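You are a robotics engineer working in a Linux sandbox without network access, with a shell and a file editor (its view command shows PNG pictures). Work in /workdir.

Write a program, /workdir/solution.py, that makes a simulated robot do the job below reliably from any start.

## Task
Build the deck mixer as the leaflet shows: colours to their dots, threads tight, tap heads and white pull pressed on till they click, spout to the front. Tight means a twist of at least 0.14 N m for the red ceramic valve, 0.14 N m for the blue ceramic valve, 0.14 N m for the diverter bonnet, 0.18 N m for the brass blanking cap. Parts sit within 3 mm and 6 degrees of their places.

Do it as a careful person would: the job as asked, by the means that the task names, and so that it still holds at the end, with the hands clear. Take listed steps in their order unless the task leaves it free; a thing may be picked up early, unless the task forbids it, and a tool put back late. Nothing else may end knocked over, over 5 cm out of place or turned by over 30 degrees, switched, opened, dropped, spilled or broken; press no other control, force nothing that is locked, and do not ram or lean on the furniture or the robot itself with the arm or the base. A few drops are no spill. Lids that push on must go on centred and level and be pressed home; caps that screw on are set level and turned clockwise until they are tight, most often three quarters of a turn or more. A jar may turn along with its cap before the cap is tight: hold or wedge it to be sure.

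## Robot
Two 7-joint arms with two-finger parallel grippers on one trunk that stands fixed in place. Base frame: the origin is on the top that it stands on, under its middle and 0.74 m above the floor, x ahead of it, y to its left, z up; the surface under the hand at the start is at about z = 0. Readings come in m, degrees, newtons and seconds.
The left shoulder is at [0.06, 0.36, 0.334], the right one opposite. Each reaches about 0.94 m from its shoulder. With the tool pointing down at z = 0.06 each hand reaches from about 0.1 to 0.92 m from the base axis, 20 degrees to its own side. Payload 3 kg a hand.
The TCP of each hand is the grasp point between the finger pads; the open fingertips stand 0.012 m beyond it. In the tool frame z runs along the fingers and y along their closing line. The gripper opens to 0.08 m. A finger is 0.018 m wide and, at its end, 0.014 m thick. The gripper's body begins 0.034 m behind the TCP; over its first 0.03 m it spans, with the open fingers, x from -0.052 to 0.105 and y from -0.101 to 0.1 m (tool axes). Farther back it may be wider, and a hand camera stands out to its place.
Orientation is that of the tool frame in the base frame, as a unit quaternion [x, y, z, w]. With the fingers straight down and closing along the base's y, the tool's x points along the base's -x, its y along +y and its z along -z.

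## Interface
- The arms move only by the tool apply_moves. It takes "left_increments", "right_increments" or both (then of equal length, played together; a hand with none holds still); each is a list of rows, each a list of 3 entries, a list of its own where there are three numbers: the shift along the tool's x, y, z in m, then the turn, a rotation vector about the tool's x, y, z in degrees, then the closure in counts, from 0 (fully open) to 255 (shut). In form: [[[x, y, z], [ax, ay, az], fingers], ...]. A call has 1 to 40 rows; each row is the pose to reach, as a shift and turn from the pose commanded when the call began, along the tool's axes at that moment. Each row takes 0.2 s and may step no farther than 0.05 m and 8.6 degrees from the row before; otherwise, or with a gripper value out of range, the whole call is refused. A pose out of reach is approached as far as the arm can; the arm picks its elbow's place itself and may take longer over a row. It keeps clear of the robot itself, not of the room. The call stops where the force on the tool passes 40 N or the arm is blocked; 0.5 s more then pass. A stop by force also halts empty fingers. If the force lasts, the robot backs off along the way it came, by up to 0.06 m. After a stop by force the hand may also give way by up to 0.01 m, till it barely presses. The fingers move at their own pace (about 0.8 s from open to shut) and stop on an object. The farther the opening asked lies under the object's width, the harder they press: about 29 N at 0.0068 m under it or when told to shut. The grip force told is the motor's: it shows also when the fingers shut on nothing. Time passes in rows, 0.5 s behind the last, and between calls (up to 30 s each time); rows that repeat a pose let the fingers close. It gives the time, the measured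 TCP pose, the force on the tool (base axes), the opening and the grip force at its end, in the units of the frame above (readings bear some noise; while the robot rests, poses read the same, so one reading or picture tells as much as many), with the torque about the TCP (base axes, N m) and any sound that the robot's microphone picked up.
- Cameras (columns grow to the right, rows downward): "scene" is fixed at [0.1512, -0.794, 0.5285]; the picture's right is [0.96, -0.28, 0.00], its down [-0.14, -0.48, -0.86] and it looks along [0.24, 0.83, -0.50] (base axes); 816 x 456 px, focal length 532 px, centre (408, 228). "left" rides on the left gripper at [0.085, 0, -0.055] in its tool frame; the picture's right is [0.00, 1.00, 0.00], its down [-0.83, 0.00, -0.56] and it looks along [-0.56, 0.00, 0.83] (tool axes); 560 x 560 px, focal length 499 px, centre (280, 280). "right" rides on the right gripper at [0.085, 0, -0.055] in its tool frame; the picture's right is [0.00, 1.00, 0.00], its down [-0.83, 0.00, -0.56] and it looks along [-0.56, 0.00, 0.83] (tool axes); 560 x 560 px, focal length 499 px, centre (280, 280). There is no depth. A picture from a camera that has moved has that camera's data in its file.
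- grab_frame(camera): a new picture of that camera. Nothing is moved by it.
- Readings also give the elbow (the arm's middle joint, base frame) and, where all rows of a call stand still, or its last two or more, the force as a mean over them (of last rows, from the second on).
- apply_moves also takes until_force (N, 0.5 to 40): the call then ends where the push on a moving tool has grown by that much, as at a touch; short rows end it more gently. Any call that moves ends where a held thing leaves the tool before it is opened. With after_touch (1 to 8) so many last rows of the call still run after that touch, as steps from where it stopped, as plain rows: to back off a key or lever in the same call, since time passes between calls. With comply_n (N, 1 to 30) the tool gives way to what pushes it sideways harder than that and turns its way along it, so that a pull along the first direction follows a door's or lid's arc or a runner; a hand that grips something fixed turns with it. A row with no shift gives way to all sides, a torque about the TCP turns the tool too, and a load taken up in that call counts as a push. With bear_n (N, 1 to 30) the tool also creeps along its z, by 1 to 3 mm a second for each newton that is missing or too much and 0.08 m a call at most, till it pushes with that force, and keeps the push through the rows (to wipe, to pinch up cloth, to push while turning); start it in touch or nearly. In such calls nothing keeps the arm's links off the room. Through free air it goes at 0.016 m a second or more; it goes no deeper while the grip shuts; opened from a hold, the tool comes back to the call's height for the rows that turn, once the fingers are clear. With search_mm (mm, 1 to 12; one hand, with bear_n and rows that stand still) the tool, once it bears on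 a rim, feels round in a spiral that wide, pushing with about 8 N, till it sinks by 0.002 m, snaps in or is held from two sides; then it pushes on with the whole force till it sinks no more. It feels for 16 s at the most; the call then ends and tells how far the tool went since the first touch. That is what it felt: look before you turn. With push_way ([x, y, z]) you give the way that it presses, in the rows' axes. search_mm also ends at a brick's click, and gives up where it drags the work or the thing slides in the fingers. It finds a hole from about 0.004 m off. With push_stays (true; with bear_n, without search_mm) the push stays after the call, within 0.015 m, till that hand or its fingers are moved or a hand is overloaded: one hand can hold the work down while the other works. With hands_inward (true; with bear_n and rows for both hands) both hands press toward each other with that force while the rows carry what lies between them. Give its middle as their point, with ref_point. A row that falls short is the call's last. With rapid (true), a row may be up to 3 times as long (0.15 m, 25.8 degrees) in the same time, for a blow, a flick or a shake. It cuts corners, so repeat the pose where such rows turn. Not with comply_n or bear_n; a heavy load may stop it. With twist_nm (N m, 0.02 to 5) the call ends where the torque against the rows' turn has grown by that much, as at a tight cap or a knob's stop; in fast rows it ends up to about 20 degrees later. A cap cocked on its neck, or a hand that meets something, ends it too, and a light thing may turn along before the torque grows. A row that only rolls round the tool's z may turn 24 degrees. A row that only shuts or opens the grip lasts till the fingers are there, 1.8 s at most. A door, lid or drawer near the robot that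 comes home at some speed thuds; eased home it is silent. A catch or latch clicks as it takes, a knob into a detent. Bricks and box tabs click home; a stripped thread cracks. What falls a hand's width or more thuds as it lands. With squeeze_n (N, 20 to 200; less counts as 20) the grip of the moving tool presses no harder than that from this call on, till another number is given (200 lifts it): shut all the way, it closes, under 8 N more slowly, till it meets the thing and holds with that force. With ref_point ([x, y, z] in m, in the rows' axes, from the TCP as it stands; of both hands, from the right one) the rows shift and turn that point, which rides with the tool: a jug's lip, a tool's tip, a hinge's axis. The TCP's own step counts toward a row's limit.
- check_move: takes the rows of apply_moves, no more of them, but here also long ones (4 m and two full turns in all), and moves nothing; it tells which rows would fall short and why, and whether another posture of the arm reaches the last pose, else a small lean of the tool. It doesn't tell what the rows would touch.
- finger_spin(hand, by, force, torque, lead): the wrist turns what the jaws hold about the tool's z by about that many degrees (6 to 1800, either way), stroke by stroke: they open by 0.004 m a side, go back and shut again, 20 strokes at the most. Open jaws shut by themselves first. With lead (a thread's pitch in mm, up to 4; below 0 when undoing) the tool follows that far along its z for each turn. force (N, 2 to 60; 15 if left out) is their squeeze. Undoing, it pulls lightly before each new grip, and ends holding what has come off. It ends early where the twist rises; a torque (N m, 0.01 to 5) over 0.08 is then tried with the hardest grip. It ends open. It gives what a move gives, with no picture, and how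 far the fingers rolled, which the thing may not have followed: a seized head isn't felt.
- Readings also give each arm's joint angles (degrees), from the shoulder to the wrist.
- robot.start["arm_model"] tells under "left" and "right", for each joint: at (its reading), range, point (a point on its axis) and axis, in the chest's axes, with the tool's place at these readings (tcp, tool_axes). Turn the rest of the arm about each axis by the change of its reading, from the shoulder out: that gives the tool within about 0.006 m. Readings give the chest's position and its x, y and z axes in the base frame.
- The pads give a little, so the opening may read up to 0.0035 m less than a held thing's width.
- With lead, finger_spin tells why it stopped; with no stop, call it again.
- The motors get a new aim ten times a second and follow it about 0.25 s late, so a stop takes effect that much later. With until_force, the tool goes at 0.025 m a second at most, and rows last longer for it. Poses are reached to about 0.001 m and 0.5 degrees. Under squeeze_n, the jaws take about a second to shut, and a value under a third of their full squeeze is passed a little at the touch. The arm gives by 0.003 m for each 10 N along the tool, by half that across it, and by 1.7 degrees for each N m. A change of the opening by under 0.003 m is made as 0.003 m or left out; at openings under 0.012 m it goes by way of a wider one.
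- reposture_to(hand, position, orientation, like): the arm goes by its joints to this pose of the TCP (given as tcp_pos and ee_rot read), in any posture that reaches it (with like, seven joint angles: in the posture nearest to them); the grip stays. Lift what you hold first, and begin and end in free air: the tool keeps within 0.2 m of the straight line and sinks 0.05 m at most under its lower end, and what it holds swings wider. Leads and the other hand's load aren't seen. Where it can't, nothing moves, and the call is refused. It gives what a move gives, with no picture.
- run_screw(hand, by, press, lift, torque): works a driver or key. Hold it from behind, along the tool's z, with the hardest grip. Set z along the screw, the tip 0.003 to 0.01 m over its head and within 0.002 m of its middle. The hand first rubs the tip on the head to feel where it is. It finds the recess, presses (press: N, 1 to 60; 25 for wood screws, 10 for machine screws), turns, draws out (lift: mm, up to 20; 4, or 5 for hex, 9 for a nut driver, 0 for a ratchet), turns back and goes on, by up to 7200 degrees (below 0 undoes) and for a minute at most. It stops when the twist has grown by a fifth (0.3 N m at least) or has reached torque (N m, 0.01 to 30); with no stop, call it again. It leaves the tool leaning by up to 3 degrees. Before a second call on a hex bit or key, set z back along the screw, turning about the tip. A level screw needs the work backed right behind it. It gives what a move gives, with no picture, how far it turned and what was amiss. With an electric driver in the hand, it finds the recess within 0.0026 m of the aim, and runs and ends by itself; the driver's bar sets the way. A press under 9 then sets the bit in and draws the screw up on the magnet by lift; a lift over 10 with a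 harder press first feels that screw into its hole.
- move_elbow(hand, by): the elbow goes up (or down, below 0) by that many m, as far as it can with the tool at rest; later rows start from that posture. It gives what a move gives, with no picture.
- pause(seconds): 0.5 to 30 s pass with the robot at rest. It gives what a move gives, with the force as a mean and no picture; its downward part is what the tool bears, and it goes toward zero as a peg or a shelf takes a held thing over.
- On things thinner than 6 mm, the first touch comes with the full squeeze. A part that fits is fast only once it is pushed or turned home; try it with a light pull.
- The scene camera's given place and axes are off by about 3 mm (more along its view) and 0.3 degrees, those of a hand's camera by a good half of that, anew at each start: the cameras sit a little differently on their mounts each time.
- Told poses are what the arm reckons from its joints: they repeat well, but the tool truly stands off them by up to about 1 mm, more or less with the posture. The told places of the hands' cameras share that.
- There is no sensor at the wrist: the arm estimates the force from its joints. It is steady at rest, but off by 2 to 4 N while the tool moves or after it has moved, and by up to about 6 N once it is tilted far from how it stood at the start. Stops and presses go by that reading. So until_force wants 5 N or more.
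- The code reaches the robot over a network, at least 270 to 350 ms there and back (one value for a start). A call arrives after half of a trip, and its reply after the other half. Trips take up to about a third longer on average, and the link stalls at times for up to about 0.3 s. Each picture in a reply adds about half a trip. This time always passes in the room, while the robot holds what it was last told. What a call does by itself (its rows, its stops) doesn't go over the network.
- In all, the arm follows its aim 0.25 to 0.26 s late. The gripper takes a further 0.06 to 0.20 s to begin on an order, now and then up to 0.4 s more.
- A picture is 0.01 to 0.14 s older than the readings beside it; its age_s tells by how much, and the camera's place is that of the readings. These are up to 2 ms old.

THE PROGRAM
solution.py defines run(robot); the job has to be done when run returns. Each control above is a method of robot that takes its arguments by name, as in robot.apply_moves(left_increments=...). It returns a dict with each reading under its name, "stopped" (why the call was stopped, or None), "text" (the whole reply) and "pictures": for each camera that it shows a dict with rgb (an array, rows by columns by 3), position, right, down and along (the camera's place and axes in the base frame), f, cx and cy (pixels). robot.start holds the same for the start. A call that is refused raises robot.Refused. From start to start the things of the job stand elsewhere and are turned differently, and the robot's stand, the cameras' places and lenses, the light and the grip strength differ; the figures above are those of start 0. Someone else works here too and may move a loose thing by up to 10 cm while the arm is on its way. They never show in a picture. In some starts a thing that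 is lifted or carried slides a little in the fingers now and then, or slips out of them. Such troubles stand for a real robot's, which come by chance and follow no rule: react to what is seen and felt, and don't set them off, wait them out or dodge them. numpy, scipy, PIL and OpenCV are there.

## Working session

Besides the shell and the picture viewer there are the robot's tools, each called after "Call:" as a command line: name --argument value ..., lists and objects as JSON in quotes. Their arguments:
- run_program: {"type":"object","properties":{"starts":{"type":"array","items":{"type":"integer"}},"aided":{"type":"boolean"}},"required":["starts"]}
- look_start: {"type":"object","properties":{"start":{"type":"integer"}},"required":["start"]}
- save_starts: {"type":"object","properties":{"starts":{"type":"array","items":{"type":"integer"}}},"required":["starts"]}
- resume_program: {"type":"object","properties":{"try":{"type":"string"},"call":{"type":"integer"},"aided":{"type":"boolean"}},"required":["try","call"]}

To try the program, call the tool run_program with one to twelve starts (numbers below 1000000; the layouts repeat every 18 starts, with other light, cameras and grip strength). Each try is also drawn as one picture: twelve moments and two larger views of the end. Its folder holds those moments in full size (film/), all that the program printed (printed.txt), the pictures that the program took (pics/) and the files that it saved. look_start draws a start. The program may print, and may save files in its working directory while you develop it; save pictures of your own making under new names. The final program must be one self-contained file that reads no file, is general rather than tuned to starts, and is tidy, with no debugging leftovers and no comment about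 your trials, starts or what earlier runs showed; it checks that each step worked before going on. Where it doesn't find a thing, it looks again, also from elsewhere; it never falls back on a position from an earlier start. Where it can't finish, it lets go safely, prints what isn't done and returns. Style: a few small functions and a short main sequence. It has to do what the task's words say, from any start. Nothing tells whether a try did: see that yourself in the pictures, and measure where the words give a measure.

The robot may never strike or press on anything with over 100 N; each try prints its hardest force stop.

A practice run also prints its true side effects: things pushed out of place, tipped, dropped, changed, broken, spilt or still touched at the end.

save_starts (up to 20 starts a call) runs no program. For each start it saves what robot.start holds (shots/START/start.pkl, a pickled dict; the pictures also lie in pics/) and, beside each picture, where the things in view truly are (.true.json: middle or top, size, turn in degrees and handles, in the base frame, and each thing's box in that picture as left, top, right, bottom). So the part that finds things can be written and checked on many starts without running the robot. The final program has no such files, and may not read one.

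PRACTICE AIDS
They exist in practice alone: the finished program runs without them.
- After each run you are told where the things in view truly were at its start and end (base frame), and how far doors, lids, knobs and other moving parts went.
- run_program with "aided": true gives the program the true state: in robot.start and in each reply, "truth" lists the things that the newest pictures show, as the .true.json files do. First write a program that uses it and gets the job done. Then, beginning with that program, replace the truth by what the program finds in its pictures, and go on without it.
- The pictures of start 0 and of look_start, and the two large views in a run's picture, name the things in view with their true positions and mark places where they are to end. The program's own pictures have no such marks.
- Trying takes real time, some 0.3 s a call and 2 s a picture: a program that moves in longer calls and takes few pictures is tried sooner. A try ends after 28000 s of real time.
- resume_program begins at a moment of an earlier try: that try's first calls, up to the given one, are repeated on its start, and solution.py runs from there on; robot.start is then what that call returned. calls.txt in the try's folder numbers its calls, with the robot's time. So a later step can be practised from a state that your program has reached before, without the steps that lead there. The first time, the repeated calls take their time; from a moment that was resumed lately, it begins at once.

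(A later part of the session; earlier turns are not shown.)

```bash
cd /workdir; cat src/e_find.py
```

```text
# ------------------------------------------------------------------ finding things

PITCH = 0.002
PLAN = np.stack(np.meshgrid(np.arange(-0.03, 0.66, PITCH), np.arange(-0.82, 0.82, PITCH), 0, indexing='ij'), -1)[:, :, 0]
ROBOT_FEET = [np.r_[ring(0.08, 0, 40), ring(0.07, 0.2, 16), lattice(np.arange(-0.16, 0.02, 0.01), [-0.102, 0.102], [0, 0.015])]
              + (0.06, y, 0) for y in (-0.36, 0.36)] + [np.r_[ring(0.056, 0, 30), ring(0.056, 0.13, 16)]]
PLANAR = np.array([1, 1, 0, 0, 0, 0.2])


def overhead(views, channel, height):
    """A plan of the bench: the evidence at this height, as a mean over the views that see each place."""
    points = PLAN + UP * height
    count = sum(view.clear[view.cells(points)] for view in views)
    return sum(view.odds(points, channel) for view in views) / np.maximum(count, 1)


def disc(diameter):
    return cv2.getStructuringElement(cv2.MORPH_ELLIPSE, (int(diameter / PITCH) | 1,) * 2)


def largest_patch(mask):
    labels, stats = cv2.connectedComponentsWithStats(cv2.morphologyEx(np.uint8(mask), cv2.MORPH_OPEN, disc(0.01)))[1:3]
    if len(stats) < 2:
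        raise Trouble('the mat or the mixer body is not in view')
    return PLAN[labels == 1 + stats[1:, cv2.CC_STAT_AREA].argmax()]


def best_views(views, point, count=4):
    """The views that have the point in plain sight, the most central first."""
    around = point + ring(0.012, 0, 4)
    return sorted((view for view in views if view.clear[view.cells(around)].all()),
                  key=lambda view: angle(point - view.eye, view.axes[2]))[:count]


def fit_outline(views, outlines, p, R):
    """The pose on the bench at which these straight edges lie on the pictures' edges."""
    points, tangents = map(np.concatenate, zip(*(along_lines(corners, 0.003) for corners in outlines)))
    for spread in (8, 3):
        shift, spin, _ = snap([sight(view, p + points @ R.T, tangents @ R.T) for view in views], np.eye(3), spread * PLANAR)
        p, R = shift + spin @ p, spin @ R
    return p, R


def find_mat(views):
    box = cv2.boxPoints(cv2.minAreaRect(np.float32(largest_patch(overhead(views, MAT, MAT_TOP) > 0)[:, :2])))
    short, long = sorted((box[1] - box[0], box[2] - box[1]), key=np.linalg.norm)
    if np.abs([np.linalg.norm(short), np.linalg.norm(long)] - 2 * MAT_HALF).max() > 0.03:
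        raise Trouble('the mat is not wholly in view')
    corners = np.array([(1, 1, 1), (1, -1, 1), (-1, -1, 1), (-1, 1, 1), (1, 1, 1)]) * [*MAT_HALF, MAT_TOP]
    return fit_outline(views, [corners], np.r_[box.mean(0), 0], turn(UP, heading(short * np.sign(short[0]))))


def body_by_colours(views, bench, p, R):
    """A score, and the pose near this one at which the body and its fitted parts match the pictures' colours best."""
    skin = np.concatenate([part.skin for part in FEATURES + bench.fitted] + [painted(DECK_TOP - UP * MM, 'chrome')])
    return search(views, skin, DECK_MIDDLE, p, R, np.array([8, 8, 0, 0, 0, 3]))


def body_by_edges(views, bench, p, R, spreads, others=()):
    """The share of the body's edges that the pictures show, and the pose near this one at which they do."""
    for spread in spreads:
        parts, hiding = ([part.carried_by(p, R) for part in group] for group in (FEATURES + bench.fitted, others))
        shift, spin, met = fit_edges(views, parts, np.eye(3), spread, hiding)
        p, R = shift + spin @ p, spin @ R
    return met, p, R


def find_body(views, bench):
    blob = largest_patch((overhead(views, MAT, DECK * MM) < 0.3) & (bench.mat_depth(PLAN) > 0.02))
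    yaw, views = heading(np.linalg.svd(blob - blob.mean(0), full_matrices=False)[2][0]), best_views(views, blob.mean(0), 6)
    _, p, R = max((body_by_colours(views, bench, blob.mean(0) - R @ DECK_MIDDLE, R)
                   for R in (turn(UP, yaw - 90), turn(UP, yaw + 90))), key=first)
    met, p, R = body_by_edges(views, bench, p, R, [2 * PLANAR])
    if met < 0.3:
        raise Trouble('the mixer body is not in view')
    return p, R


def find_leaflet(views, bench):
    """The leaflet's lower edge; it leans somewhere behind the mat."""
    skin, (centre, R) = painted(LEAFLET, 'paper'), bench.mat
    places = centre + lattice(np.arange(0.14, 0.3, 0.02), np.arange(-0.3, 0.31, 0.03), [0]) @ R.T
    places = places[np.argsort(np.linalg.norm(places - places.mean(0), axis=1))]
    p = places[match(views, skin, places, np.tile(R, (len(places), 1, 1))).argmax()]
    edge_and_frame = [np.array([(1, -side), (foot, -side), (foot, side), (1, side)]) @ SHEET for foot, side in ((0, 1), (0.04, 0.95))]
    return fit_outline(views, edge_and_frame, *search(views, skin, np.zeros(3), p, R, 15 * PLANAR)[1:])


def disregard_fixtures(views, bench):
    leaflet = bench.leaflet[0] + np.r_[LEAFLET[::7], LEAFLET[::7] * [1.45, 1, 0]] * [1, 1.02, 1] @ bench.leaflet[1].T
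    deck = np.r_[DECK_TOP[::3], DECK_TOP[::3] * [1, 1, 0.2]]
    body = [bench.body[0] + piece @ bench.body[1].T for piece in (deck[deck[:, 0] < 0.033], deck[deck[:, 0] > 0.03])]
    for view in views:
        view.disregard(~view.covered(bench.mat[0] + TABLE))
        for points in [leaflet] + body + ROBOT_FEET:
            view.disregard(view.covered(points))
        for part in bench.assembly:
            view.disregard(view.covered(part.points), keep=())


def small_things(views):
    """Places where something no wider than a part stands out from the ground."""
    filled = np.max([-overhead(views, BARE, height) for height in (0.008, 0.018, 0.028, 0.04)], 0)
    filled = cv2.GaussianBlur(filled, (0, 0), 2)
    small = cv2.GaussianBlur(cv2.morphologyEx(filled, cv2.MORPH_TOPHAT, disc(0.07)), (0, 0), 2)
    peaks = (small >= cv2.dilate(small, disc(0.036))) & (small > 0.65)
    return PLAN[peaks][np.argsort(-small[peaks])][:45]


def dropped(bench, kind, p, R):
    """The poses, lowered till they touch the ground, and a loss that favours those that lie low."""
    points = p[:, None] + kind.hull @ np.swapaxes(R, 1, 2)
    p = p + UP * (bench.ground(points) - points[..., 2]).max(1, keepdims=True)
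    return p, R, 15 * (p[:, 2] + R[:, 2, 2] * kind.height / 2)


def stood(bench, kind, p, R):
    """The poses of a part that stands on one of its ends; over the mat's edge it tips toward the table."""
    middle, way_up = p + R[:, :, 2] * kind.height / 2, np.sign(R[0, 2, 2])
    base = kind.corners[kind.corners[:, 1] == (0 if way_up > 0 else kind.height), 0].max()
    depth = bench.mat_depth(middle)
    inward = unit(np.stack([bench.mat_depth(middle + step) - depth for step in np.eye(3) * MM], 1))
    tilt = np.arcsin(np.minimum(MAT_TOP / (base + np.abs(depth)), 0.6))
    tilt *= (depth < 0) & (depth + tilt * kind.height / 2 > -base)
    R = Rotation.from_rotvec(np.cross(inward, UP) * tilt[:, None]).as_matrix() @ np.diag([1, way_up, way_up])
    return dropped(bench, kind, middle - R[:, :, 2] * kind.height / 2, R)[0], R, 0


def resting_skin(kind, axes):
    return SPOUT.in_holder if kind is SPOUT and axes[2, 2] > 0.7 else kind.skin


def settled(views, bench, part):
    """A score, and the part where it rests and matches the pictures' colours best."""
    kind, tilt = part.kind, 10 * part.lies
    rest = dropped if part.lies or kind is SPOUT else stood
    score, *pose = search(views, resting_skin(kind, part.axes), UP * kind.height / 2, part.foot, part.axes,
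                          np.array([3, 3, 0, tilt, tilt, 12]), lambda p, R: rest(bench, kind, p, R))
    return score, Part(kind, *pose)


def attitudes(kind):
    """The ways in which a part may rest, in groups: standing, upside down, and lying in any direction."""
    round_about = [turn(UP, yaw) for yaw in range(0, 360, 15 if kind is SPOUT else 30)]
    if kind is SPOUT:
        return [[R @ tip for R in round_about] for tip in (SPOUT.LEAN, turn([1, 0, 0], 90), turn([1, 0, 0], -90))]
    inverted = [[turn([1, 0, 0], 180)]] * (kind not in (SEAL, CHECK))
    return [[np.eye(3)]] + inverted + [[R @ turn([0, 1, 0], 90) for R in half] for half in (round_about[:6], round_about[6:])]


def guesses(views, bench, place, kind):
    """How a part of this kind may rest at about this place: (score, part) for each group of attitudes, the best first."""
    shifts = lattice(*[[0, -1, 1, -2, 2, -3, 3]] * 2, [0]) * max(0.004, 0.3 * kind.radius)

    def guess(R):
        p, Rs = place + shifts - R[:, 2] * kind.height / 2, np.tile(R, (len(shifts), 1, 1))
        p[:, 2] = dropped(bench, kind, p[:1], Rs[:1])[0][0, 2]
        scores = match(views[:3], resting_skin(kind, R), p, Rs)
        return scores.max(), Part(kind, p[scores.argmax()], R)

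    return sorted((max(map(guess, group), key=first) for group in attitudes(kind)), key=first, reverse=True)


def sharpened(views, bench, part):
    """The share of the part's edges that the pictures show, and the part where they show it."""
    flat = min(part.tilt, 180 - part.tilt) < 1 and abs(bench.mat_depth(part.middle) + 0.002) > part.kind.radius + 0.003
    parts = [part] + [Part(HOLDER, part.foot, np.eye(3))] * (part.kind is SPOUT and not part.lies)
    spread = (2.5, 2.5, 0, 0, 0, 0) if flat or part.kind is SPOUT else (2, 2, 0.8, 6, 6, 6)
    *motion, met = fit_edges(views, parts, np.eye(3), spread)
    return met, part.carried_by(*motion)


def swivelled(views, spout):
    """The spout, turned about its foot to where the pictures show its arch."""
    arch = SPOUT.skin[SPOUT.skin[:, 0] < -0.02]
    return Part(SPOUT, *search(views, arch, np.zeros(3), spout.foot, spout.axes, np.array([0, 0, 0, 0, 0, 5]))[1:])


def recognised(views, bench, guessed):
    """The guess that the pictures bear out best: a score for its colours and edges, the share of edges met, and the part."""
    fits = []
    for score, part in (settled(views, bench, part) for score, part in guessed if score > 0.4 * guessed[0][0] > 0):
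        met, part = sharpened(views, bench, part)
        fits.append((score * met ** 2, met, part))
    return max(fits, key=first, default=(0, 0, None))


def seen_closely(views, bench, part):
    """The part as close pictures show it, where it was expected or near there; None if they do not."""
    disregard_fixtures(views, bench)
    fits = [sharpened(views, bench, part)]
    if part.kind is not SPOUT:
        _, met, other = recognised(views, bench, guesses(views, bench, part.middle * [1, 1, 0], part.kind))
        fits.append((met - 0.06, other))
    met, best = max(fits, key=first)
    if met > 0.33:
        return swivelled(views, best) if part.kind is SPOUT else best


def find_parts(views, bench, wanted):
    """The wanted kinds' parts, as far as they are seen; the best matches claim their kinds and places first."""
    disregard_fixtures(views, bench)
    fixed = cKDTree(np.r_[bench.body[0] + DECK_TOP @ bench.body[1].T, bench.leaflet[0] + LEAFLET @ bench.leaflet[1].T][:, :2])
    queue, parts = [], []
    for place in small_things(views):
        seeing = best_views(views, place + UP * 0.015)
        for kind in dict.fromkeys(wanted) if seeing else ():
            guessed = guesses(seeing, bench, place, kind)
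            queue.append((0.7 * guessed[0][0], guessed[0][1], (seeing, bench, guessed)))  # the most that it may come to
    while queue:
        queue.sort(key=first)
        score, part, unchecked = queue.pop()
        apart = fixed.query(part.middle[:2])[0] > 0.005 and all(
            np.linalg.norm((part.middle - other.middle)[:2]) > 0.8 * (part.kind.radius + other.kind.radius) for other in parts)
        if score < 60 or not apart or sum(other.kind is part.kind for other in parts) == wanted.count(part.kind):
            continue
        if unchecked:
            score, met, part = recognised(*unchecked)
            queue += [(score, part, None)] * bool(met > 0.36)
        else:
            parts.append(part)
    return parts


def relocate_body(views, bench, others=()):
    """Corrects the body's place by close pictures, which takes up the error of the arm's present posture too."""
    p, R, narrow, wide = bench.body[0] * [1, 1, 0], bench.body[1], (2, 2, 0.7, 0, 0, 0.5), (5, 5, 0, 0, 0, 4)
    fits = [body_by_edges(views, bench, p, R, spreads, others) for spreads in ([narrow], [wide, narrow])]
    if max(map(first, fits)) < 0.55:
        fits.append(body_by_edges(views, bench, *body_by_colours(views, bench, p, R)[1:], [wide, narrow], others))
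    met, p, R = max(fits, key=first)
    if met > 0.42:
        bench.body = p, R
    return met > 0.42


def in_fingers(view, held):
    """Where the picture shows the held part in the tool's frame; it may have slid or swung. None if it is not there."""
    view.held, fits = [], []
    for slide, swing in lattice((0, 0.004), (0, 1)):
        part = held.carried_by(view.p - UP * slide, view.R)
        *motion, met = fit_edges([view], [part], view.R, (1.5, 0.7, 3, swing, 3 * swing, 0))
        fits.append((met - 0.04 * swing, part.carried_by(*motion)))
    met, part = max(fits, key=first)
    view.held = [part]
    return part.seen_from(view.p, view.R) if met > 0.3 else None


def colour_share(views, part, others):
    """How much of the part's visible skin has the right colour in the pictures."""
    skin, hits = part.skin[::5], []
    for view in views:
        seen = skin[view.sees(skin[:, :3], others + [part])]
        hits += list(view.odds(seen[:, :3], shown_as(seen, view.eye, UP)) > 0.5)
    return np.sum(hits) / max(len(hits), 20)


def on_site(views, bench, step):
    """The step's part as the pictures show it on its site, in the body's frame; None if they do not."""
    axes, fits = SPOUT.LEAN if step.kind is SPOUT else np.eye(3), []
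    if not relocate_body(views, bench, [Part(step.kind, np.r_[step.site, step.rest] * MM, axes)]):
        return None
    for height in {step.seat, *(step.rest + rise for rise in (0, 5, 10, 16))}:
        part = Part(step.kind, np.r_[step.site, height] * MM, axes).carried_by(*bench.body)
        *motion, met = fit_edges(views, [part], np.eye(3), (0.6, 0.6, 2, 1.5, 1.5, 0), bench.assembly)
        part = part.carried_by(*motion)
        if part.foot[2] > (step.seat - 3) * MM:
            fits.append((met + colour_share(views, part, bench.assembly), met, part))
    fits = [(met, part) for sureness, met, part in fits if sureness > 1.25]
    if fits:
        part = max(fits, key=first)[1]
        return (swivelled(views, part) if step.kind is SPOUT else part).seen_from(*bench.body)
```

```bash
cd /workdir; ls runs | tail -n 30; for d in runs/032*; do echo "== $d"; grep -nE "TROUBLE|REFUSED|out of reach|^END" $d/trace.txt | grep -v "!! \(place\|fetch\|carry_out\|drive_home\)" | cut -c1-200; done; python3 dev/margins.py runs/032*
```

```text
028_start126
028_start127
028_start128
028_start129
029_start130
029_start131
029_start132
029_start133
029_start134
029_start135
029_start136
029_start137
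029_start138
029_start139
029_start140
029_start141
030_start132
031_start132
032_start142
032_start143
032_start145
032_start147
032_start148
032_start149
032_start150
032_start153
032_start156
032_start157
032_start168
032_start174
== runs/032_start142
95:          REFUSED reposture_to was refused: it found no way there; nothing moved [ 34.8  -5.6   7.8 102.   -4.3  41.5  -6.1] [ 74.  19.  11. 140.  -9.  22. -11.] [ 0.5375 -0.0757  0.6009] [0.086507
96:          REFUSED reposture_to was refused: it found no way there; nothing moved [ 55.6  -1.   31.2 138.3   0.7  42.5 -18.6] [ 74.  19.  11. 140.  -9.  22. -11.] [ 0.0876 -0.1259  0.2176] [0.086507
97:          REFUSED reposture_to was refused: it found no way there; nothing moved [ 66.   -3.1   9.3 139.6  -4.4  44.  -15. ] [ 74.  19.  11. 140.  -9.  22. -11.] [ 0.1884 -0.0981  0.2242] [0.086507
98:          REFUSED reposture_to was refused: it found no way there; nothing moved [ 58.8   1.1   4.7 135.5 -13.3  26.4  -8.4] [ 74.  19.  11. 140.  -9.  22. -11.] [ 0.3114 -0.1368  0.2532] [0.086507
99:          REFUSED reposture_to was refused: it found no way there; nothing moved [ 54.6   2.3   2.7 135.7   7.9  20.5   4.8] [ 74.  19.  11. 140.  -9.  22. -11.] [ 0.3691 -0.1204  0.2561] [0.086507
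100:          REFUSED reposture_to was refused: it found no way there; nothing moved [ 71.4  15.6   5.5 139.2   2.7  33.6  -7. ] [ 74.  19.  11. 140.  -9.  22. -11.] [ 0.1577 -0.0895  0.0869] [0.08650
101:          REFUSED reposture_to was refused: it found no way there; nothing moved [ 71.4  15.6   5.5 139.2   2.7  33.6  -7. ] [ 74.  19.  11. 140.  -9.  22. -11.] [ 0.1577 -0.0895  0.0869] [0.08650
102:          REFUSED reposture_to was refused: it found no way there; nothing moved [ 71.4  15.6   5.5 139.2   2.7  33.6  -7. ] [ 74.  19.  11. 140.  -9.  22. -11.] [ 0.1577 -0.0895  0.0869] [0.08650
103:          REFUSED reposture_to was refused: it found no way there; nothing moved [ 71.4  15.6   5.5 139.2   2.7  33.6  -7. ] [  72.   19.   13.  139.  -11.   23. -145.] [ 0.1577 -0.0895  0.0869] [
104:          REFUSED reposture_to was refused: it found no way there; nothing moved [ 69.5  -2.5   7.2 136.8   4.1  53.8  -7.3] [  72.   19.   13.  139.  -11.   23. -145.] [ 0.1581 -0.089   0.2272] [
105:          REFUSED reposture_to was refused: it found no way there; nothing moved [  73.3   -3.1    4.6  139.7   -6.1   43.9 -144.7] [  72.   19.   13.  139.  -11.   23. -145.] [ 0.1685 -0.1031  0.
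106:          REFUSED reposture_to was refused: it found no way there; nothing moved [  66.     2.3    0.   139.   -24.9   34.  -144.9] [  72.   19.   13.  139.  -11.   23. -145.] [ 0.2832 -0.0962  0.
107:          REFUSED reposture_to was refused: it found no way there; nothing moved [  66.     2.3    0.   139.   -24.9   34.  -144.9] [  72.   19.   13.  139.  -11.   23. -145.] [ 0.2832 -0.0962  0.
108:          REFUSED reposture_to was refused: it found no way there; nothing moved [  69.2   10.5    6.5  139.3  -18.5   28.4 -144.4] [  72.   19.   13.  139.  -11.   23. -145.] [ 0.1868 -0.1226  0.
109:          REFUSED reposture_to was refused: it found no way there; nothing moved [  69.2   10.5    6.5  139.3  -18.5   28.4 -144.4] [  72.   19.   13.  139.  -11.   23. -145.] [ 0.1868 -0.1226  0.
110:          REFUSED reposture_to was refused: it found no way there; nothing moved [  69.2   10.5    6.5  139.3  -18.5   28.4 -144.4] [  72.   19.   13.  139.  -11.   23. -145.] [ 0.1868 -0.1226  0.
111:          REFUSED reposture_to was refused: it found no way there; nothing moved [  69.2   10.5    6.5  139.3  -18.5   28.4 -144.4] [ 89.  18.  -2. 140.   2.  22.  56.] [ 0.1868 -0.1226  0.1365] [
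112:          REFUSED reposture_to was refused: it found no way there; nothing moved [ 78.4  -3.4   4.8 139.6   1.3  43.9 -44.6] [ 89.  18.  -2. 140.   2.  22.  56.] [ 0.1157 -0.1129  0.2267] [0.08655
113:          REFUSED reposture_to was refused: it found no way there; nothing moved [ 81.6  -3.5   3.9 139.8   1.4  43.9   4.9] [ 89.  18.  -2. 140.   2.  22.  56.] [ 0.0961 -0.1145  0.2266] [0.08655
114:          REFUSED reposture_to was refused: it found no way there; nothing moved [ 78.8  11.8  -5.  136.8  18.5  42.1  20.1] [ 89.  18.  -2. 140.   2.  22.  56.] [ 0.1704 -0.0952  0.124 ] [0.08655
115:          REFUSED reposture_to was refused: it found no way there; nothing moved [ 77.7   6.2  -9.  150.3  12.4  17.8  25.6] [ 89.  18.  -2. 140.   2.  22.  56.] [ 0.2314 -0.0592  0.123 ] [0.08655
116:          REFUSED reposture_to was refused: it found no way there; nothing moved [ 86.6   2.8  -9.6 144.7   1.7  29.5  44.5] [ 90.  12.  -3. 140.   1.  28.  56.] [ 0.1666 -0.1001  0.164 ] [0.08655
117:          REFUSED reposture_to was refused: it found no way there; nothing moved [ 88.9  10.6  -6.8 142.    1.9  26.1  50.1] [ 89.  18.  -2. 140.   2.  22.  56.] [ 0.1298 -0.1169  0.1218] [0.08655
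118:          REFUSED reposture_to was refused: it found no way there; nothing moved [ 88.9  10.6  -6.8 142.    1.9  26.1  50.1] [ 89.  18.  -2. 140.   2.  22.  56.] [ 0.1298 -0.1169  0.1218] [0.08655
119:          REFUSED reposture_to was refused: it found no way there; nothing moved [ 88.9  10.6  -6.8 142.    1.9  26.1  50.1] [ 106.   13.  -18.  140.    8.   28. -129.] [ 0.1298 -0.1169  0.1218] [
120:          REFUSED reposture_to was refused: it found no way there; nothing moved [  86.9    4.   -15.8  157.8    1.    17.5 -114.7] [ 103.   19.  -15.  139.   12.   23. -132.] [ 0.1916 -0.0112  0.
121:          REFUSED reposture_to was refused: it found no way there; nothing moved [  85.7   10.1  -14.6  138.7   -1.2    8.8 -103.1] [ 103.   19.  -15.  139.   12.   23. -132.] [ 0.2471 -0.1758  0.
122:          REFUSED reposture_to was refused: it found no way there; nothing moved [  99.2   15.6  -18.8  143.     5.6    4.5 -116.6] [ 109.   21.  -20.  147.    7.    0. -126.] [ 0.1676 -0.1577  0.
123:          REFUSED reposture_to was refused: it found no way there; nothing moved [  99.2   15.6  -18.8  143.     5.6    4.5 -116.6] [ 102.   12.  -14.  147.   19.    8. -106.] [ 0.1676 -0.1577  0.
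124:          REFUSED reposture_to was refused: it found no way there; nothing moved [  89.7   16.8  -21.4  135.7   -2.8   15.2 -127.7] [ 103.   19.  -15.  139.   12.   23. -132.] [ 0.2762 -0.1514  0.
125:          REFUSED reposture_to was refused: it found no way there; nothing moved [  99.9   18.3  -21.1  137.4    7.8   19.3 -132.2] [ 103.   19.  -15.  139.   12.   23. -132.] [ 0.1801 -0.1481  0.
126:          REFUSED reposture_to was refused: it found no way there; nothing moved [  99.9   18.3  -21.1  137.4    7.8   19.3 -132.2] [ 103.   19.  -15.  139.   12.   23. -132.] [ 0.1801 -0.1481  0.
128:          REFUSED reposture_to was refused: it found no way there; nothing moved [  99.9   18.3  -21.1  137.4    7.8   19.3 -132.2] [ 86.  12.   1. 140.  -0.  28. -28.] [ 0.1801 -0.1481  0.106 ] [
129:          REFUSED reposture_to was refused: it found no way there; nothing moved [ 84.7  15.2  -3.4 142.9  -1.    5.5 -63.2] [ 86.  18.   1. 140.  -1.  22. -28.] [ 0.1409 -0.1588  0.1184] [0.08654
130:          REFUSED reposture_to was refused: it found no way there; nothing moved [ 83.4  -4.2  -2.2 140.9  -2.4  26.8 -62.5] [ 86.  18.   1. 140.  -1.  22. -28.] [ 0.1409 -0.1592  0.2587] [0.08654
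131:          REFUSED reposture_to was refused: it found no way there; nothing moved [ 75.2   0.   -4.3 134.4  -2.1  12.5 -18.7] [ 86.  18.   1. 140.  -1.  22. -28.] [ 0.2553 -0.2088  0.3148] [0.08654
132:          REFUSED reposture_to was refused: it found no way there; nothing moved [ 78.2  10.    0.5 132.9 -16.5  24.  -29.2] [ 86.  18.   1. 140.  -1.  22. -28.] [ 0.1719 -0.1952  0.1931] [0.08654
133:          REFUSED reposture_to was refused: it found no way there; nothing moved [ 78.5  14.1   4.  136.5 -11.   22.9 -26.6] [ 86.  18.   1. 140.  -1.  22. -28.] [ 0.1266 -0.1647  0.1316] [0.08654
134:          REFUSED reposture_to was refused: it found no way there; nothing moved [ 78.5  14.1   4.  136.5 -11.   22.9 -26.6] [ 86.  18.   1. 140.  -1.  22. -28.] [ 0.1266 -0.1647  0.1316] [0.08654
135:          REFUSED reposture_to was refused: it found no way there; nothing moved [ 78.5  14.1   4.  136.5 -11.   22.9 -26.6] [ 86.  18.   1. 140.  -1.  22. -28.] [ 0.1266 -0.1647  0.1316] [0.08654
136:          REFUSED reposture_to was refused: it found no way there; nothing moved [ 78.5  14.1   4.  136.5 -11.   22.9 -26.6] [  89.   18.   -2.  140.    2.   22. -144.] [ 0.1266 -0.1647  0.1316] [
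137:          REFUSED reposture_to was refused: it found no way there; nothing moved [  69.7    6.4   -2.   141.4    2.1   25.1 -103.8] [  89.   18.   -2.  140.    2.   22. -144.] [ 0.2518 -0.1064  0.
138:          REFUSED reposture_to was refused: it found no way there; nothing moved [  71.9    0.9    5.8  150.2    3.1   22.  -129.5] [  89.   18.   -2.  140.    2.   22. -144.] [ 0.1572 -0.0873  0.
139:          REFUSED reposture_to was refused: it found no way there; nothing moved [  71.9    0.9    5.8  150.2    3.1   22.  -129.5] [  89.   18.   -2.  140.    2.   22. -144.] [ 0.1572 -0.0873  0.
140:          REFUSED reposture_to was refused: it found no way there; nothing moved [  71.9    0.9    5.8  150.2    3.1   22.  -129.5] [  89.   18.   -2.  140.    2.   22. -144.] [ 0.1572 -0.0873  0.
141:          REFUSED reposture_to was refused: it found no way there; nothing moved [  73.8    9.8    8.2  144.8   -0.6   22.2 -134.6] [  89.   18.   -2.  140.    2.   22. -144.] [ 0.1221 -0.1106  0.
142:          REFUSED reposture_to was refused: it found no way there; nothing moved [  73.8    9.8    8.2  144.8   -0.6   22.2 -134.6] [  81.   14.    3.  142.    0.   22. -139.] [ 0.1221 -0.1106  0.
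143:          REFUSED reposture_to was refused: it found no way there; nothing moved [  73.8    9.8    8.2  144.8   -0.6   22.2 -134.6] [  81.   14.    3.  142.    0.   22. -139.] [ 0.1221 -0.1106  0.
144:          REFUSED reposture_to was refused: it found no way there; nothing moved [  73.8    9.8    8.2  144.8   -0.6   22.2 -134.6] [ 89.  18.  -2. 140.   1.  22.  56.] [ 0.1221 -0.1106  0.1196] [
145:          REFUSED reposture_to was refused: it found no way there; nothing moved [ 74.3  -3.4   6.1 139.8   1.1  43.6 -39.5] [ 89.  18.  -2. 140.   1.  22.  56.] [ 0.1384 -0.1094  0.2257] [0.08654
146:          REFUSED reposture_to was refused: it found no way there; nothing moved [ 80.5  -3.2   3.7 139.6   1.   43.8   7.9] [ 89.  18.  -2. 140.   1.  22.  56.] [ 0.107  -0.1141  0.2258] [0.08654
147:          REFUSED reposture_to was refused: it found no way there; nothing moved [ 75.6   9.1   1.7 149.4  14.2  29.3  32.1] [ 89.  18.  -2. 140.   1.  22.  56.] [ 0.1428 -0.0402  0.0891] [0.08654
148:          REFUSED reposture_to was refused: it found no way there; nothing moved [ 74.7   7.  -13.  150.3  15.6  38.1  40.6] [ 89.  18.  -2. 140.   1.  22.  56.] [0.23   0.0233 0.0933] [0.08654461
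149:          REFUSED reposture_to was refused: it found no way there; nothing moved [ 82.1  12.8  -7.6 144.7   7.8  30.6  49.1] [ 89.  18.  -2. 140.   1.  22.  56.] [ 0.1773 -0.0565  0.0845] [0.08654
150:          REFUSED reposture_to was refused: it found no way there; nothing moved [ 82.1  12.8  -7.6 144.7   7.8  30.6  49.1] [ 89.  18.  -2. 140.   1.  22.  56.] [ 0.1773 -0.0565  0.0845] [0.08654
151:          REFUSED reposture_to was refused: it found no way there; nothing moved [ 82.1  12.8  -7.6 144.7   7.8  30.6  49.1] [ 89.  18.  -2. 140.   1.  22.  56.] [ 0.1773 -0.0565  0.0845] [0.08654
152:          REFUSED reposture_to was refused: it found no way there; nothing moved [ 82.1  12.8  -7.6 144.7   7.8  30.6  49.1] [  71.   13.   15.  140.   -7.   28. -113.] [ 0.1773 -0.0565  0.0845] [
153:          REFUSED reposture_to was refused: it found no way there; nothing moved [ 88.4   3.2  -8.8 138.6  -4.7  42.5 -28. ] [  73.   19.   12.  140.  -10.   23. -111.] [ 0.1532 -0.1055  0.1814] [
154:          REFUSED reposture_to was refused: it found no way there; nothing moved [ 88.7   2.8  -2.3 140.4   4.1  43.5 -69.6] [  73.   19.   12.  140.  -10.   23. -111.] [ 0.0835 -0.0967  0.1719] [
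155:          REFUSED reposture_to was refused: it found no way there; nothing moved [ 88.7   2.8  -2.3 140.4   4.1  43.5 -69.6] [  89.    1.    1.  145.  -13.   41. -100.] [ 0.0835 -0.0967  0.1719] [
156:          REFUSED reposture_to was refused: it found no way there; nothing moved [ 77.3  16.3   2.7 140.   -7.4  40.9 -97.9] [  73.   19.   12.  140.  -10.   23. -111.] [ 0.1398 -0.0535  0.0719] [
157:          REFUSED reposture_to was refused: it found no way there; nothing moved [  71.3   13.5    5.9  140.7   -1.9   32.1 -112.8] [  73.   19.   12.  140.  -10.   23. -111.] [ 0.1589 -0.0899  0.
158:          REFUSED reposture_to was refused: it found no way there; nothing moved [  71.3   13.5    5.9  140.7   -1.9   32.1 -112.8] [  73.   19.   12.  140.  -10.   23. -111.] [ 0.1589 -0.0899  0.
159:          REFUSED reposture_to was refused: it found no way there; nothing moved [  71.3   13.5    5.9  140.7   -1.9   32.1 -112.8] [  73.   19.   12.  140.  -10.   23. -111.] [ 0.1589 -0.0899  0.
161:      !! take TROUBLE no arm has a clear way to the black seat seal
255:          REFUSED reposture_to was refused: it found no way there; nothing moved [ 42.4  -5.8   1.1 102.2  -0.9  41.1  -8.2] [ 85.  18.   2. 139.  -1.  22. -17.] [ 0.5289 -0.0842  0.6027] [0.08824
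256:          REFUSED reposture_to was refused: it found no way there; nothing moved [ 61.5  -0.7  25.1 138.2   0.2  42.4 -18.5] [ 85.  18.   2. 139.  -1.  22. -17.] [ 0.0889 -0.1263  0.2164] [0.08824
257:          REFUSED reposture_to was refused: it found no way there; nothing moved [ 61.5  -0.7  25.1 138.1   0.2  42.5 -18.5] [ 85.  18.   2. 139.  -1.  22. -17.] [ 0.089  -0.1267  0.217 ] [0.08824
258:          REFUSED reposture_to was refused: it found no way there; nothing moved [ 61.5  -0.7  25.1 138.1   0.2  42.5 -18.5] [ 85.  18.   2. 139.  -1.  22. -17.] [ 0.089  -0.1267  0.217 ] [0.08824
259:          REFUSED reposture_to was refused: it found no way there; nothing moved [ 82.    8.9   4.5 138.7  -1.3  32.4 -17.4] [ 85.  18.   2. 139.  -1.  22. -17.] [ 0.0896 -0.1328  0.1469] [0.08824
260:          REFUSED reposture_to was refused: it found no way there; nothing moved [ 82.    8.9   4.5 138.7  -1.3  32.4 -17.4] [ 85.  18.   2. 139.  -1.  22. -17.] [ 0.0896 -0.1328  0.1469] [0.08824
261:          REFUSED reposture_to was refused: it found no way there; nothing moved [ 82.    8.9   4.5 138.7  -1.3  32.4 -17.4] [ 85.  18.   2. 139.  -1.  22. -17.] [ 0.0896 -0.1328  0.1469] [0.08824
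262:          REFUSED reposture_to was refused: it found no way there; nothing moved [ 82.    8.9   4.5 138.7  -1.3  32.4 -17.4] [ 85.  18.   2. 139.  -1.  22. -17.] [ 0.0896 -0.1328  0.1469] [0.08824
263:          REFUSED reposture_to was refused: it found no way there; nothing moved [ 82.    8.9   4.5 138.7  -1.3  32.4 -17.4] [  83.   18.    3.  139.   -3.   22. -151.] [ 0.0896 -0.1328  0.1469] [
< truncated lines 106-231 >
...2 g 0.1  left hand out of reach, approached as far as the arm can: row 1 (row 1: the arm would meet the 
200:          t243 l apply {} [ 205.  -296.3   96.6] yaw 179.9 F [-0.5  0.   1.7] Tz -0.14 w 0.0512 g 0.0  left hand out of reach, approached as far as the arm can: row 1 (row 1: the arm would meet th
280:              t391 l apply {} [ 204.9 -296.6   99.7] yaw -179.7 F [0.3 1.3 1.5] Tz 0.06 w 0.0429 g 0.0  left hand out of reach, approached as far as the arm can: row 1 (row 1: the arm would meet t
281:              t394 l apply {'until_force': 10} [ 204.7 -295.9   90. ] yaw -179.7 F [0.2 0.9 2.1] Tz -0.12 w 0.0429 g 0.0  left hand out of reach, approached as far as the arm can: row 3 (row 3: th
282:              t396 l apply {'until_force': 10} [ 204.8 -295.9   83.8] yaw -179.7 F [0.  0.3 1. ] Tz -0.31 w 0.0429 g 0.1  left hand out of reach, approached as far as the arm can: row 6 (row 6: th
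284:      !! take TROUBLE the fingers met something on their way to the red ceramic valve
288:        t398 l apply {} [ 204.8 -295.9   83.7] yaw -179.7 F [0.1 0.3 0.9] Tz -0.31 w 0.051 g 0.0  left hand out of reach, approached as far as the arm can: row 1 (row 1: the arm would meet the rob
290:          t402 l apply {} [ 204.8 -295.9   83.7] yaw -179.7 F [0.1 0.4 1. ] Tz -0.3 w 0.051 g 0.2  left hand out of reach, approached as far as the arm can: row 1 (row 1: the arm would meet the ro
1157:        REFUSED it slipped out of the fingers [  48.9   67.2   44.2   64.1  -29.4   67.4 -103.6] 0 [ 0.2169 -0.3684  0.0859] None
1158:      !! take TROUBLE it slipped out of the fingers
1419:END clock 2612.4 calls 1332 pics 184 cpu 499 real 3481
== runs/032_start157
559:        !! check_grip TROUBLE the diverter bonnet is not in the fingers as it should be
560:      !! take TROUBLE the diverter bonnet is not in the fingers as it should be
867:        REFUSED it slipped out of the fingers [ 45.9  15.9   3.6 136.4  -3.2  27.7 -55.5] [ 62.   8.   0. 134.   0.  38.  62.] [ 0.3873 -0.0249  0.1063] [0.30105394651178075, -0.09494287319529217,
== runs/032_start168
80:          REFUSED reposture_to was refused: it found no way there; nothing moved [151.4  28.2 -68.4 135.8  94.9  32.4 -97.1] [ 145.   43.  -61.  133.  112.   40. -106.] [0.1426 0.18   0.1682] [0.14
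81:          REFUSED reposture_to was refused: it found no way there; nothing moved [151.4  28.2 -68.4 135.8  94.9  32.4 -97.1] [ 145.   43.  -61.  133.  112.   40. -106.] [0.1426 0.18   0.1682] [0.14
82:          REFUSED reposture_to was refused: it found no way there; nothing moved [151.4  28.2 -68.4 135.8  94.9  32.4 -97.1] [ 145.   43.  -61.  133.  112.   40. -106.] [0.1426 0.18   0.1682] [0.14
83:          REFUSED reposture_to was refused: it found no way there; nothing moved [151.4  28.2 -68.4 135.8  94.9  32.4 -97.1] [ 145.   43.  -61.  133.  112.   40. -106.] [0.1426 0.18   0.1682] [0.14
84:          REFUSED reposture_to was refused: it found no way there; nothing moved [151.4  28.2 -68.4 135.8  94.9  32.4 -97.1] [ 145.   43.  -61.  133.  112.   40. -106.] [0.1426 0.18   0.1682] [0.14
85:          REFUSED reposture_to was refused: it found no way there; nothing moved [ 145.8   33.3  -62.   134.1  102.8   34.1 -102.4] [ 145.   43.  -61.  133.  112.   40. -106.] [0.1407 0.182  0.1319
86:          REFUSED reposture_to was refused: it found no way there; nothing moved [ 145.8   33.3  -62.   134.1  102.8   34.1 -102.4] [ 145.   43.  -61.  133.  112.   40. -106.] [0.1407 0.182  0.1319
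87:          REFUSED reposture_to was refused: it found no way there; nothing moved [ 145.8   33.3  -62.   134.1  102.8   34.1 -102.4] [ 145.   43.  -61.  133.  112.   40. -106.] [0.1407 0.182  0.1319
338:      !! take TROUBLE no arm has a clear way to the blue ceramic valve
440:        !! check_grip TROUBLE the blue ceramic valve is not in the fingers as it should be
441:      !! take TROUBLE the blue ceramic valve is not in the fingers as it should be
1315:END clock 2302.6 calls 1132 pics 157 cpu 495 real 3283
== runs/032_start174
195:              t226 l apply {} [ 203.5 -295.3   88. ] yaw 179.7 F [-2.4 -1.2 -1.1] Tz 0.2 w 0.0423 g 0.1  left hand out of reach, approached as far as the arm can: row 2 (row 2: the arm would meet 
196:              t228 l apply {'until_force': 10} [ 203.8 -294.8   54.4] yaw -179.8 F [-1.8  0.4 -0.3] Tz 0.15 w 0.0423 g 0.1  left hand out of reach, approached as far as the arm can: row 8 (row 8: 
197:              t230 l apply {'until_force': 10} [ 203.8 -294.8   54.4] yaw -179.9 F [-1.8  0.4 -0.4] Tz 0.16 w 0.0423 g 0.1  left hand out of reach, approached as far as the arm can: row 2 (row 2: 
199:      !! take TROUBLE the fingers met something on their way to the red ceramic valve
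203:        t233 l apply {} [ 203.7 -294.9   70.7] yaw -180.0 F [-1.   1.2  0.1] Tz 0.09 w 0.0503 g 0.1  left hand out of reach, approached as far as the arm can: row 2 (row 2: the arm would meet the 
205:          t238 l apply {} [ 203.8 -294.8   70.5] yaw -180.0 F [-1.1  1.2  0. ] Tz 0.09 w 0.0503 g 0.0  left hand out of reach, approached as far as the arm can: row 1 (row 1: the arm would meet th
289:              t385 l apply {} [ 203.6 -294.9   81.4] yaw -180.0 F [-0.5  0.2 -1.5] Tz 0.25 w 0.0423 g 0.2  left hand out of reach, approached as far as the arm can: row 3 (row 3: the arm would mee
290:              t386 l apply {'until_force': 10} [ 204.  -295.    80.6] yaw -180.0 F [-0.1  0.1 -1.8] Tz 0.23 w 0.0423 g 0.1  left hand out of reach, approached as far as the arm can: row 1 (row 1: 
291:              t388 l apply {'until_force': 10} [ 203.7 -295.    79.8] yaw -180.0 F [ 0.3  1.  -1.2] Tz 0.17 w 0.0423 g 0.0  left hand out of reach, approached as far as the arm can: row 3 (row 3: 
293:      !! take TROUBLE the fingers met something on their way to the red ceramic valve
297:        t391 l apply {} [ 203.7 -295.    79.7] yaw -180.0 F [ 0.3  1.  -1.2] Tz 0.16 w 0.0503 g 0.0  left hand out of reach, approached as far as the arm can: row 1 (row 1: the arm would meet the 
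299:          t395 l apply {} [ 203.7 -295.    79.7] yaw -180.0 F [ 0.1  1.  -1.1] Tz 0.16 w 0.0503 g 0.1  left hand out of reach, approached as far as the arm can: row 1 (row 1: the arm would meet th
392:              t542 l apply {} [ 203.7 -294.7   86.6] yaw -179.9 F [-2.2 -0.5 -1.7] Tz 0.19 w 0.0423 g 0.0  left hand out of reach, approached as far as the arm can: row 2 (row 2: the arm would mee
393:              t544 l apply {'until_force': 10} [ 203.9 -295.1   83.5] yaw -179.9 F [-2.4 -0.2 -2. ] Tz 0.23 w 0.0423 g 0.1  left hand out of reach, approached as far as the arm can: row 2 (row 2: 
394:              t545 l apply {'until_force': 10} [ 204.  -295.1   82.1] yaw -179.9 F [-2.6 -0.4 -1.9] Tz 0.24 w 0.0423 g 0.0  left hand out of reach, approached as far as the arm can: row 3 (row 3: 
396:      !! take TROUBLE the fingers met something on their way to the red ceramic valve
400:        t548 l apply {} [ 204.1 -295.    82.1] yaw -179.9 F [-3.1 -0.3 -1.8] Tz 0.2 w 0.0503 g 0.1  left hand out of reach, approached as far as the arm can: row 1 (row 1: the arm would meet the r
402:          t551 l apply {} [ 204.1 -295.    82.1] yaw -179.9 F [-3.1 -0.3 -1.8] Tz 0.2 w 0.0503 g 0.0  left hand out of reach, approached as far as the arm can: row 1 (row 1: the arm would meet the
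499:              t702 l apply {} [ 203.4 -294.6   87.2] yaw -180.0 F [-1.6  0.  -0.6] Tz 0.28 w 0.043 g 0.0  left hand out of reach, approached as far as the arm can: row 2 (row 2: the arm would meet
501:              t707 l apply {'until_force': 10} [ 203.8 -294.5   44.9] yaw -180.0 F [-0.3 -1.3 -0.8] Tz 0.19 w 0.043 g 0.0  left hand out of reach, approached as far as the arm can: row 3 (row 3: t
503:      !! take TROUBLE the fingers met something on their way to the red ceramic valve
507:        t709 l apply {} [ 203.5 -294.5   45.7] yaw -180.0 F [-0.1 -1.4 -1.1] Tz 0.2 w 0.051 g 0.1  left hand out of reach, approached as far as the arm can: row 1 (row 1: the arm would meet the ro
509:          t713 l apply {} [ 203.6 -294.7   76.1] yaw -180.0 F [-0.3 -0.1 -0.4] Tz 0.15 w 0.051 g 0.1  left hand out of reach, approached as far as the arm can: row 2 (row 2: the arm would meet the
593:              t864 l apply {} [ 204.1 -295.9   87.3] yaw -179.9 F [0.3 0.1 0.1] Tz 0.27 w 0.043 g 0.1  left hand out of reach, approached as far as the arm can: row 2 (row 2: the arm would meet th
594:              t866 l apply {'until_force': 10} [ 204.4 -295.2   75.9] yaw -179.9 F [-1.2 -1.   0.9] Tz 0.25 w 0.043 g 0.1  left hand out of reach, approached as far as the arm can: row 4 (row 4: t
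595:              t867 l apply {'until_force': 10} [ 204.3 -295.1   75.9] yaw -179.9 F [-1.1 -1.   0.8] Tz 0.25 w 0.043 g 0.1  left hand out of reach, approached as far as the arm can: row 2 (row 2: t
597:      !! take TROUBLE the fingers met something on their way to the red ceramic valve
601:        t870 l apply {} [ 204.1 -295.3   76. ] yaw -179.9 F [-1.3 -1.2  0.8] Tz 0.25 w 0.051 g 0.1  left hand out of reach, approached as far as the arm can: row 1 (row 1: the arm would meet the r
603:          t874 l apply {} [ 204.1 -295.2   76. ] yaw -179.9 F [-1.5 -1.1  0.7] Tz 0.26 w 0.051 g 0.0  left hand out of reach, approached as far as the arm can: row 1 (row 1: the arm would meet the
690:              t1025 l apply {} [ 203.1 -294.5   78.8] yaw -179.9 F [-1.5 -0.2  1.7] Tz 0.16 w 0.043 g 0.0  left hand out of reach, approached as far as the arm can: row 3 (row 3: the arm would mee
691:              t1027 l apply {'until_force': 10} [ 204.  -294.9   67.8] yaw -179.9 F [-1.4 -0.3  0.6] Tz 0.17 w 0.043 g 0.2  left hand out of reach, approached as far as the arm can: row 3 (row 3: 
692:              t1028 l apply {'until_force': 10} [ 203.9 -294.8   67.8] yaw -179.9 F [-1.4 -0.2  0.6] Tz 0.17 w 0.043 g 0.0  left hand out of reach, approached as far as the arm can: row 2 (row 2: 
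694:      !! take TROUBLE the fingers met something on their way to the red ceramic valve
700:        t1031 l apply {} [ 203.8 -294.7   66.8] yaw -179.9 F [-1.6  0.   0.7] Tz 0.21 w 0.051 g 0.0  left hand out of reach, approached as far as the arm can: row 1 (row 1: the arm would meet the 
701:      t1034 l apply {} [ 203.8 -294.7   66.8] yaw -179.9 F [-1.5  0.   0.7] Tz 0.21 w 0.051 g 0.1  left hand out of reach, approached as far as the arm can: row 1 (row 1: the arm would meet the ro
702:END clock 1044.7 calls 502 pics 129 cpu 358 real 1721
body          black seat seal       n= 55 med 0.82 low 0.76(145) 0.76(174) 0.77(147)  
body          red ceramic valve     n= 64 med 0.76 low 0.66(142) 0.68(147) 0.68(156)  
body          blue ceramic valve    n= 54 med 0.78 low 0.68(147) 0.68(148) 0.69(148)  
body          diverter piston       n= 20 med 0.76 low 0.68(148) 0.68(148) 0.70(147)  
body          green check valve     n= 20 med 0.74 low 0.69(148) 0.70(142) 0.70(147)  
body          diverter bonnet       n= 42 med 0.69 low 0.60(149) 0.61(168) 0.62(148)  
body          brass blanking cap    n= 40 med 0.68 low 0.58(148) 0.60(148) 0.61(147)  
body          chrome shroud         n= 40 med 0.69 low 0.57(149) 0.58(150) 0.60(149)  
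body          red tap head          n= 36 med 0.69 low 0.62(148) 0.63(142) 0.63(149)  
body          blue tap head         n= 49 med 0.70 low 0.63(147) 0.63(156) 0.64(147)  
body          white diverter pull   n= 36 med 0.64 low 0.60(150) 0.61(142) 0.61(142)  
body          swivel spout          n= 20 med 0.65 low 0.56(153) 0.57(148) 0.58(147)  
in_fingers    black seat seal       n= 57 med 0.72 low 0.64(143) 0.64(168) 0.66(150)  
in_fingers    red ceramic valve     n= 36 med 0.78 low 0.51(153) 0.61(142) 0.62(149) | no: 0.31(149)
in_fingers    blue ceramic valve    n= 41 med 0.77 low 0.38(148) 0.49(143) 0.55(149) | no: 0.25(168) 0.22(150)
in_fingers    diverter piston       n= 22 med 0.66 low 0.61(143) 0.61(148) 0.63(142)  
in_fingers    green check valve     n= 20 med 0.80 low 0.77(149) 0.78(145) 0.78(147)  
in_fingers    diverter bonnet       n= 22 med 0.48 low 0.45(142) 0.46(147) 0.46(147) | no: 0.13(157)
in_fingers    brass blanking cap    n= 20 med 0.52 low 0.47(168) 0.48(150) 0.49(142)  
in_fingers    chrome shroud         n= 44 med 0.73 low 0.63(147) 0.64(145) 0.66(149)  
in_fingers    red tap head          n= 18 med 0.65 low 0.60(147) 0.60(168) 0.62(142)  
in_fingers    blue tap head         n= 24 med 0.64 low 0.58(148) 0.59(142) 0.59(147)  
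in_fingers    white diverter pull   n= 18 med 0.73 low 0.63(149) 0.63(156) 0.64(168)  
on_site       black seat seal       n= 24 med 1.67 low 1.51(145) 1.52(153) 1.54(142) | no: 0.87(145) 0.87(142) 0.86(142) 0.80(142)
on_site       red ceramic valve     n= 22 med 1.59 low 1.49(147) 1.50(168) 1.52(149) | no: 0.63(156) 0.57(149) 0.54(174) 0.53(174)
on_site       blue ceramic valve    n= 22 med 1.64 low 1.43(148) 1.44(147) 1.55(142) | no: 0.58(168) 0.55(147) 0.54(168) 0.51(147)
on_site       diverter piston       n= 10 med 1.52 low 1.48(156) 1.50(153) 1.50(142)  
on_site       green check valve     n= 10 med 1.48 low 1.43(147) 1.43(145) 1.45(157)  
on_site       diverter bonnet       n= 20 med 1.47 low 1.37(168) 1.42(148) 1.42(150) | no: 0.47(157) 0.36(157)
on_site       brass blanking cap    n= 20 med 1.43 low 1.35(148) 1.38(147) 1.38(147)  
on_site       chrome shroud         n= 18 med 1.55 low 1.47(145) 1.49(148) 1.52(147) | no: 0.57(150) 0.55(150) 0.40(150) 0.38(150)
on_site       red tap head          n= 18 med 1.48 low 1.42(168) 1.43(149) 1.43(147)  
on_site       blue tap head         n= 18 med 1.56 low 1.47(147) 1.48(148) 1.48(147) | no: 0.44(148) 0.44(148) 0.43(148) 0.42(148)
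on_site       white diverter pull   n= 18 med 1.77 low 1.58(168) 1.68(149) 1.70(149)  
on_site       swivel spout          n= 10 med 1.59 low 1.48(147) 1.52(142) 1.53(145)  
seen_closely  black seat seal       n= 32 med 0.75 low 0.68(142) 0.68(143) 0.68(156)  
seen_closely  red ceramic valve     n= 37 med 0.76 low 0.63(148) 0.66(149) 0.67(147)  
seen_closely  blue ceramic valve    n= 36 med 0.69 low 0.59(148) 0.59(149) 0.61(149) | no: 0.06(147)
seen_closely  diverter piston       n= 12 med 0.70 low 0.62(143) 0.67(147) 0.67(148)  
seen_closely  green check valve     n= 10 med 0.73 low 0.65(148) 0.69(147) 0.71(153)  
seen_closely  diverter bonnet       n= 13 med 0.53 low 0.49(147) 0.51(148) 0.51(156)  
seen_closely  brass blanking cap    n= 10 med 0.59 low 0.57(156) 0.58(142) 0.59(147)  
seen_closely  chrome shroud         n= 28 med 0.68 low 0.52(147) 0.58(148) 0.60(147)  
seen_closely  red tap head          n=  9 med 0.68 low 0.64(145) 0.65(148) 0.66(142)  
seen_closely  blue tap head         n= 20 med 0.67 low 0.62(148) 0.64(147) 0.64(148)  
seen_closely  white diverter pull   n=  9 med 0.77 low 0.70(148) 0.71(142) 0.71(147)  
seen_closely  swivel spout          n= 10 med 0.57 low 0.43(148) 0.56(168) 0.57(142)  
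```

```bash
cd /workdir; grep -v REFUSED runs/032_start142/trace.txt | sed -n 1,140p | grep -vE "^\s+met " | cut -c1-210 | sed -n '1,30p;70,135p'
```

```text
carry_out 0 black seat seal@(0, 100) t0
  take_stock black seat seal@(0, 100) t0
    survey t0
       mat [ 345.7877 -194.9474    0.    ] yaw 0.06
       body [ 300.3464 -194.3883    0.    ] yaw 0.14
       leaflet [ 516.603  -192.6866    0.    ] yaw -2.78
       <chrome shroud foot [ 353.  -610.5    0. ] mid [ 353.  -610.5   18.5] tilt 0.0 hd 0>
       <blue tap head foot [ 255.6 -514.9    6. ] mid [ 255.6 -514.9   19.5] tilt 0.0 hd 0>
       <swivel spout foot [ 442.7 -499.7    6.6] mid [ 440.6 -499.6   42.6] tilt 3.3 hd -1>
       <red tap head foot [331.5  89.9   6. ] mid [331.5  89.9  19.5] tilt 0.0 hd 0>
       <diverter bonnet foot [441.7 232.7   0. ] mid [441.7 232.7   8.1] tilt 0.0 hd 0>
       <blue ceramic valve foot [239.7 188.6  13.3] mid [237.2 166.3  13.3] tilt 89.8 hd -96>
       <brass blanking cap foot [ 464.5 -161.1    6. ] mid [ 464.5 -161.1   16.4] tilt 0.0 hd 0>
       <chrome shroud foot [197.5  38.6   4.2] mid [193.9  38.6  22.4] tilt 11.3 hd -179>
       <white diverter pull foot [416.8 120.    6. ] mid [416.8 120.   15. ] tilt 0.0 hd 0>
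       <black seat seal foot [ 187.5 -579.5    0. ] mid [ 187.5 -579.5    5. ] tilt 0.0 hd 0>
       <red ceramic valve foot [ 255.5 -445.     6. ] mid [ 255.5 -445.    28.5] tilt 0.0 hd 0>
       <black seat seal foot [  86.5 -125.4    0. ] mid [  86.5 -125.4    5. ] tilt 0.0 hd 0>
       <green check valve foot [ 404.5 -198.9    6. ] mid [ 404.5 -198.9   18. ] tilt 0.0 hd 0>
       <diverter piston foot [473.4  -6.2   6. ] mid [473.4  -6.2  27.5] tilt 0.0 hd 0>
       cameras [array([-1.1238, -1.1089,  1.8283]), array([-0.3166, -0.7658,  0.2198])]
  place black seat seal@(0, 100) t68
    fetch black seat seal@(0, 100) t68
      fitting_costs -> {'left': 1.0, 'right': 53.8218} cpu 1.4
      take <black seat seal foot [  86.5 -125.4    0. ] mid [  86.5 -125.4    5. ] tilt 0.0 hd 0> {'left': 1.0, 'right': 53.8218} t68
        reach -> None cpu 5.7
        reach -> None cpu 7.2
      !! take TROUBLE no arm has a clear way to the black seat seal
    !! fetch TROUBLE no arm has a clear way to the black seat seal
  !! place TROUBLE no arm has a clear way to the black seat seal
```

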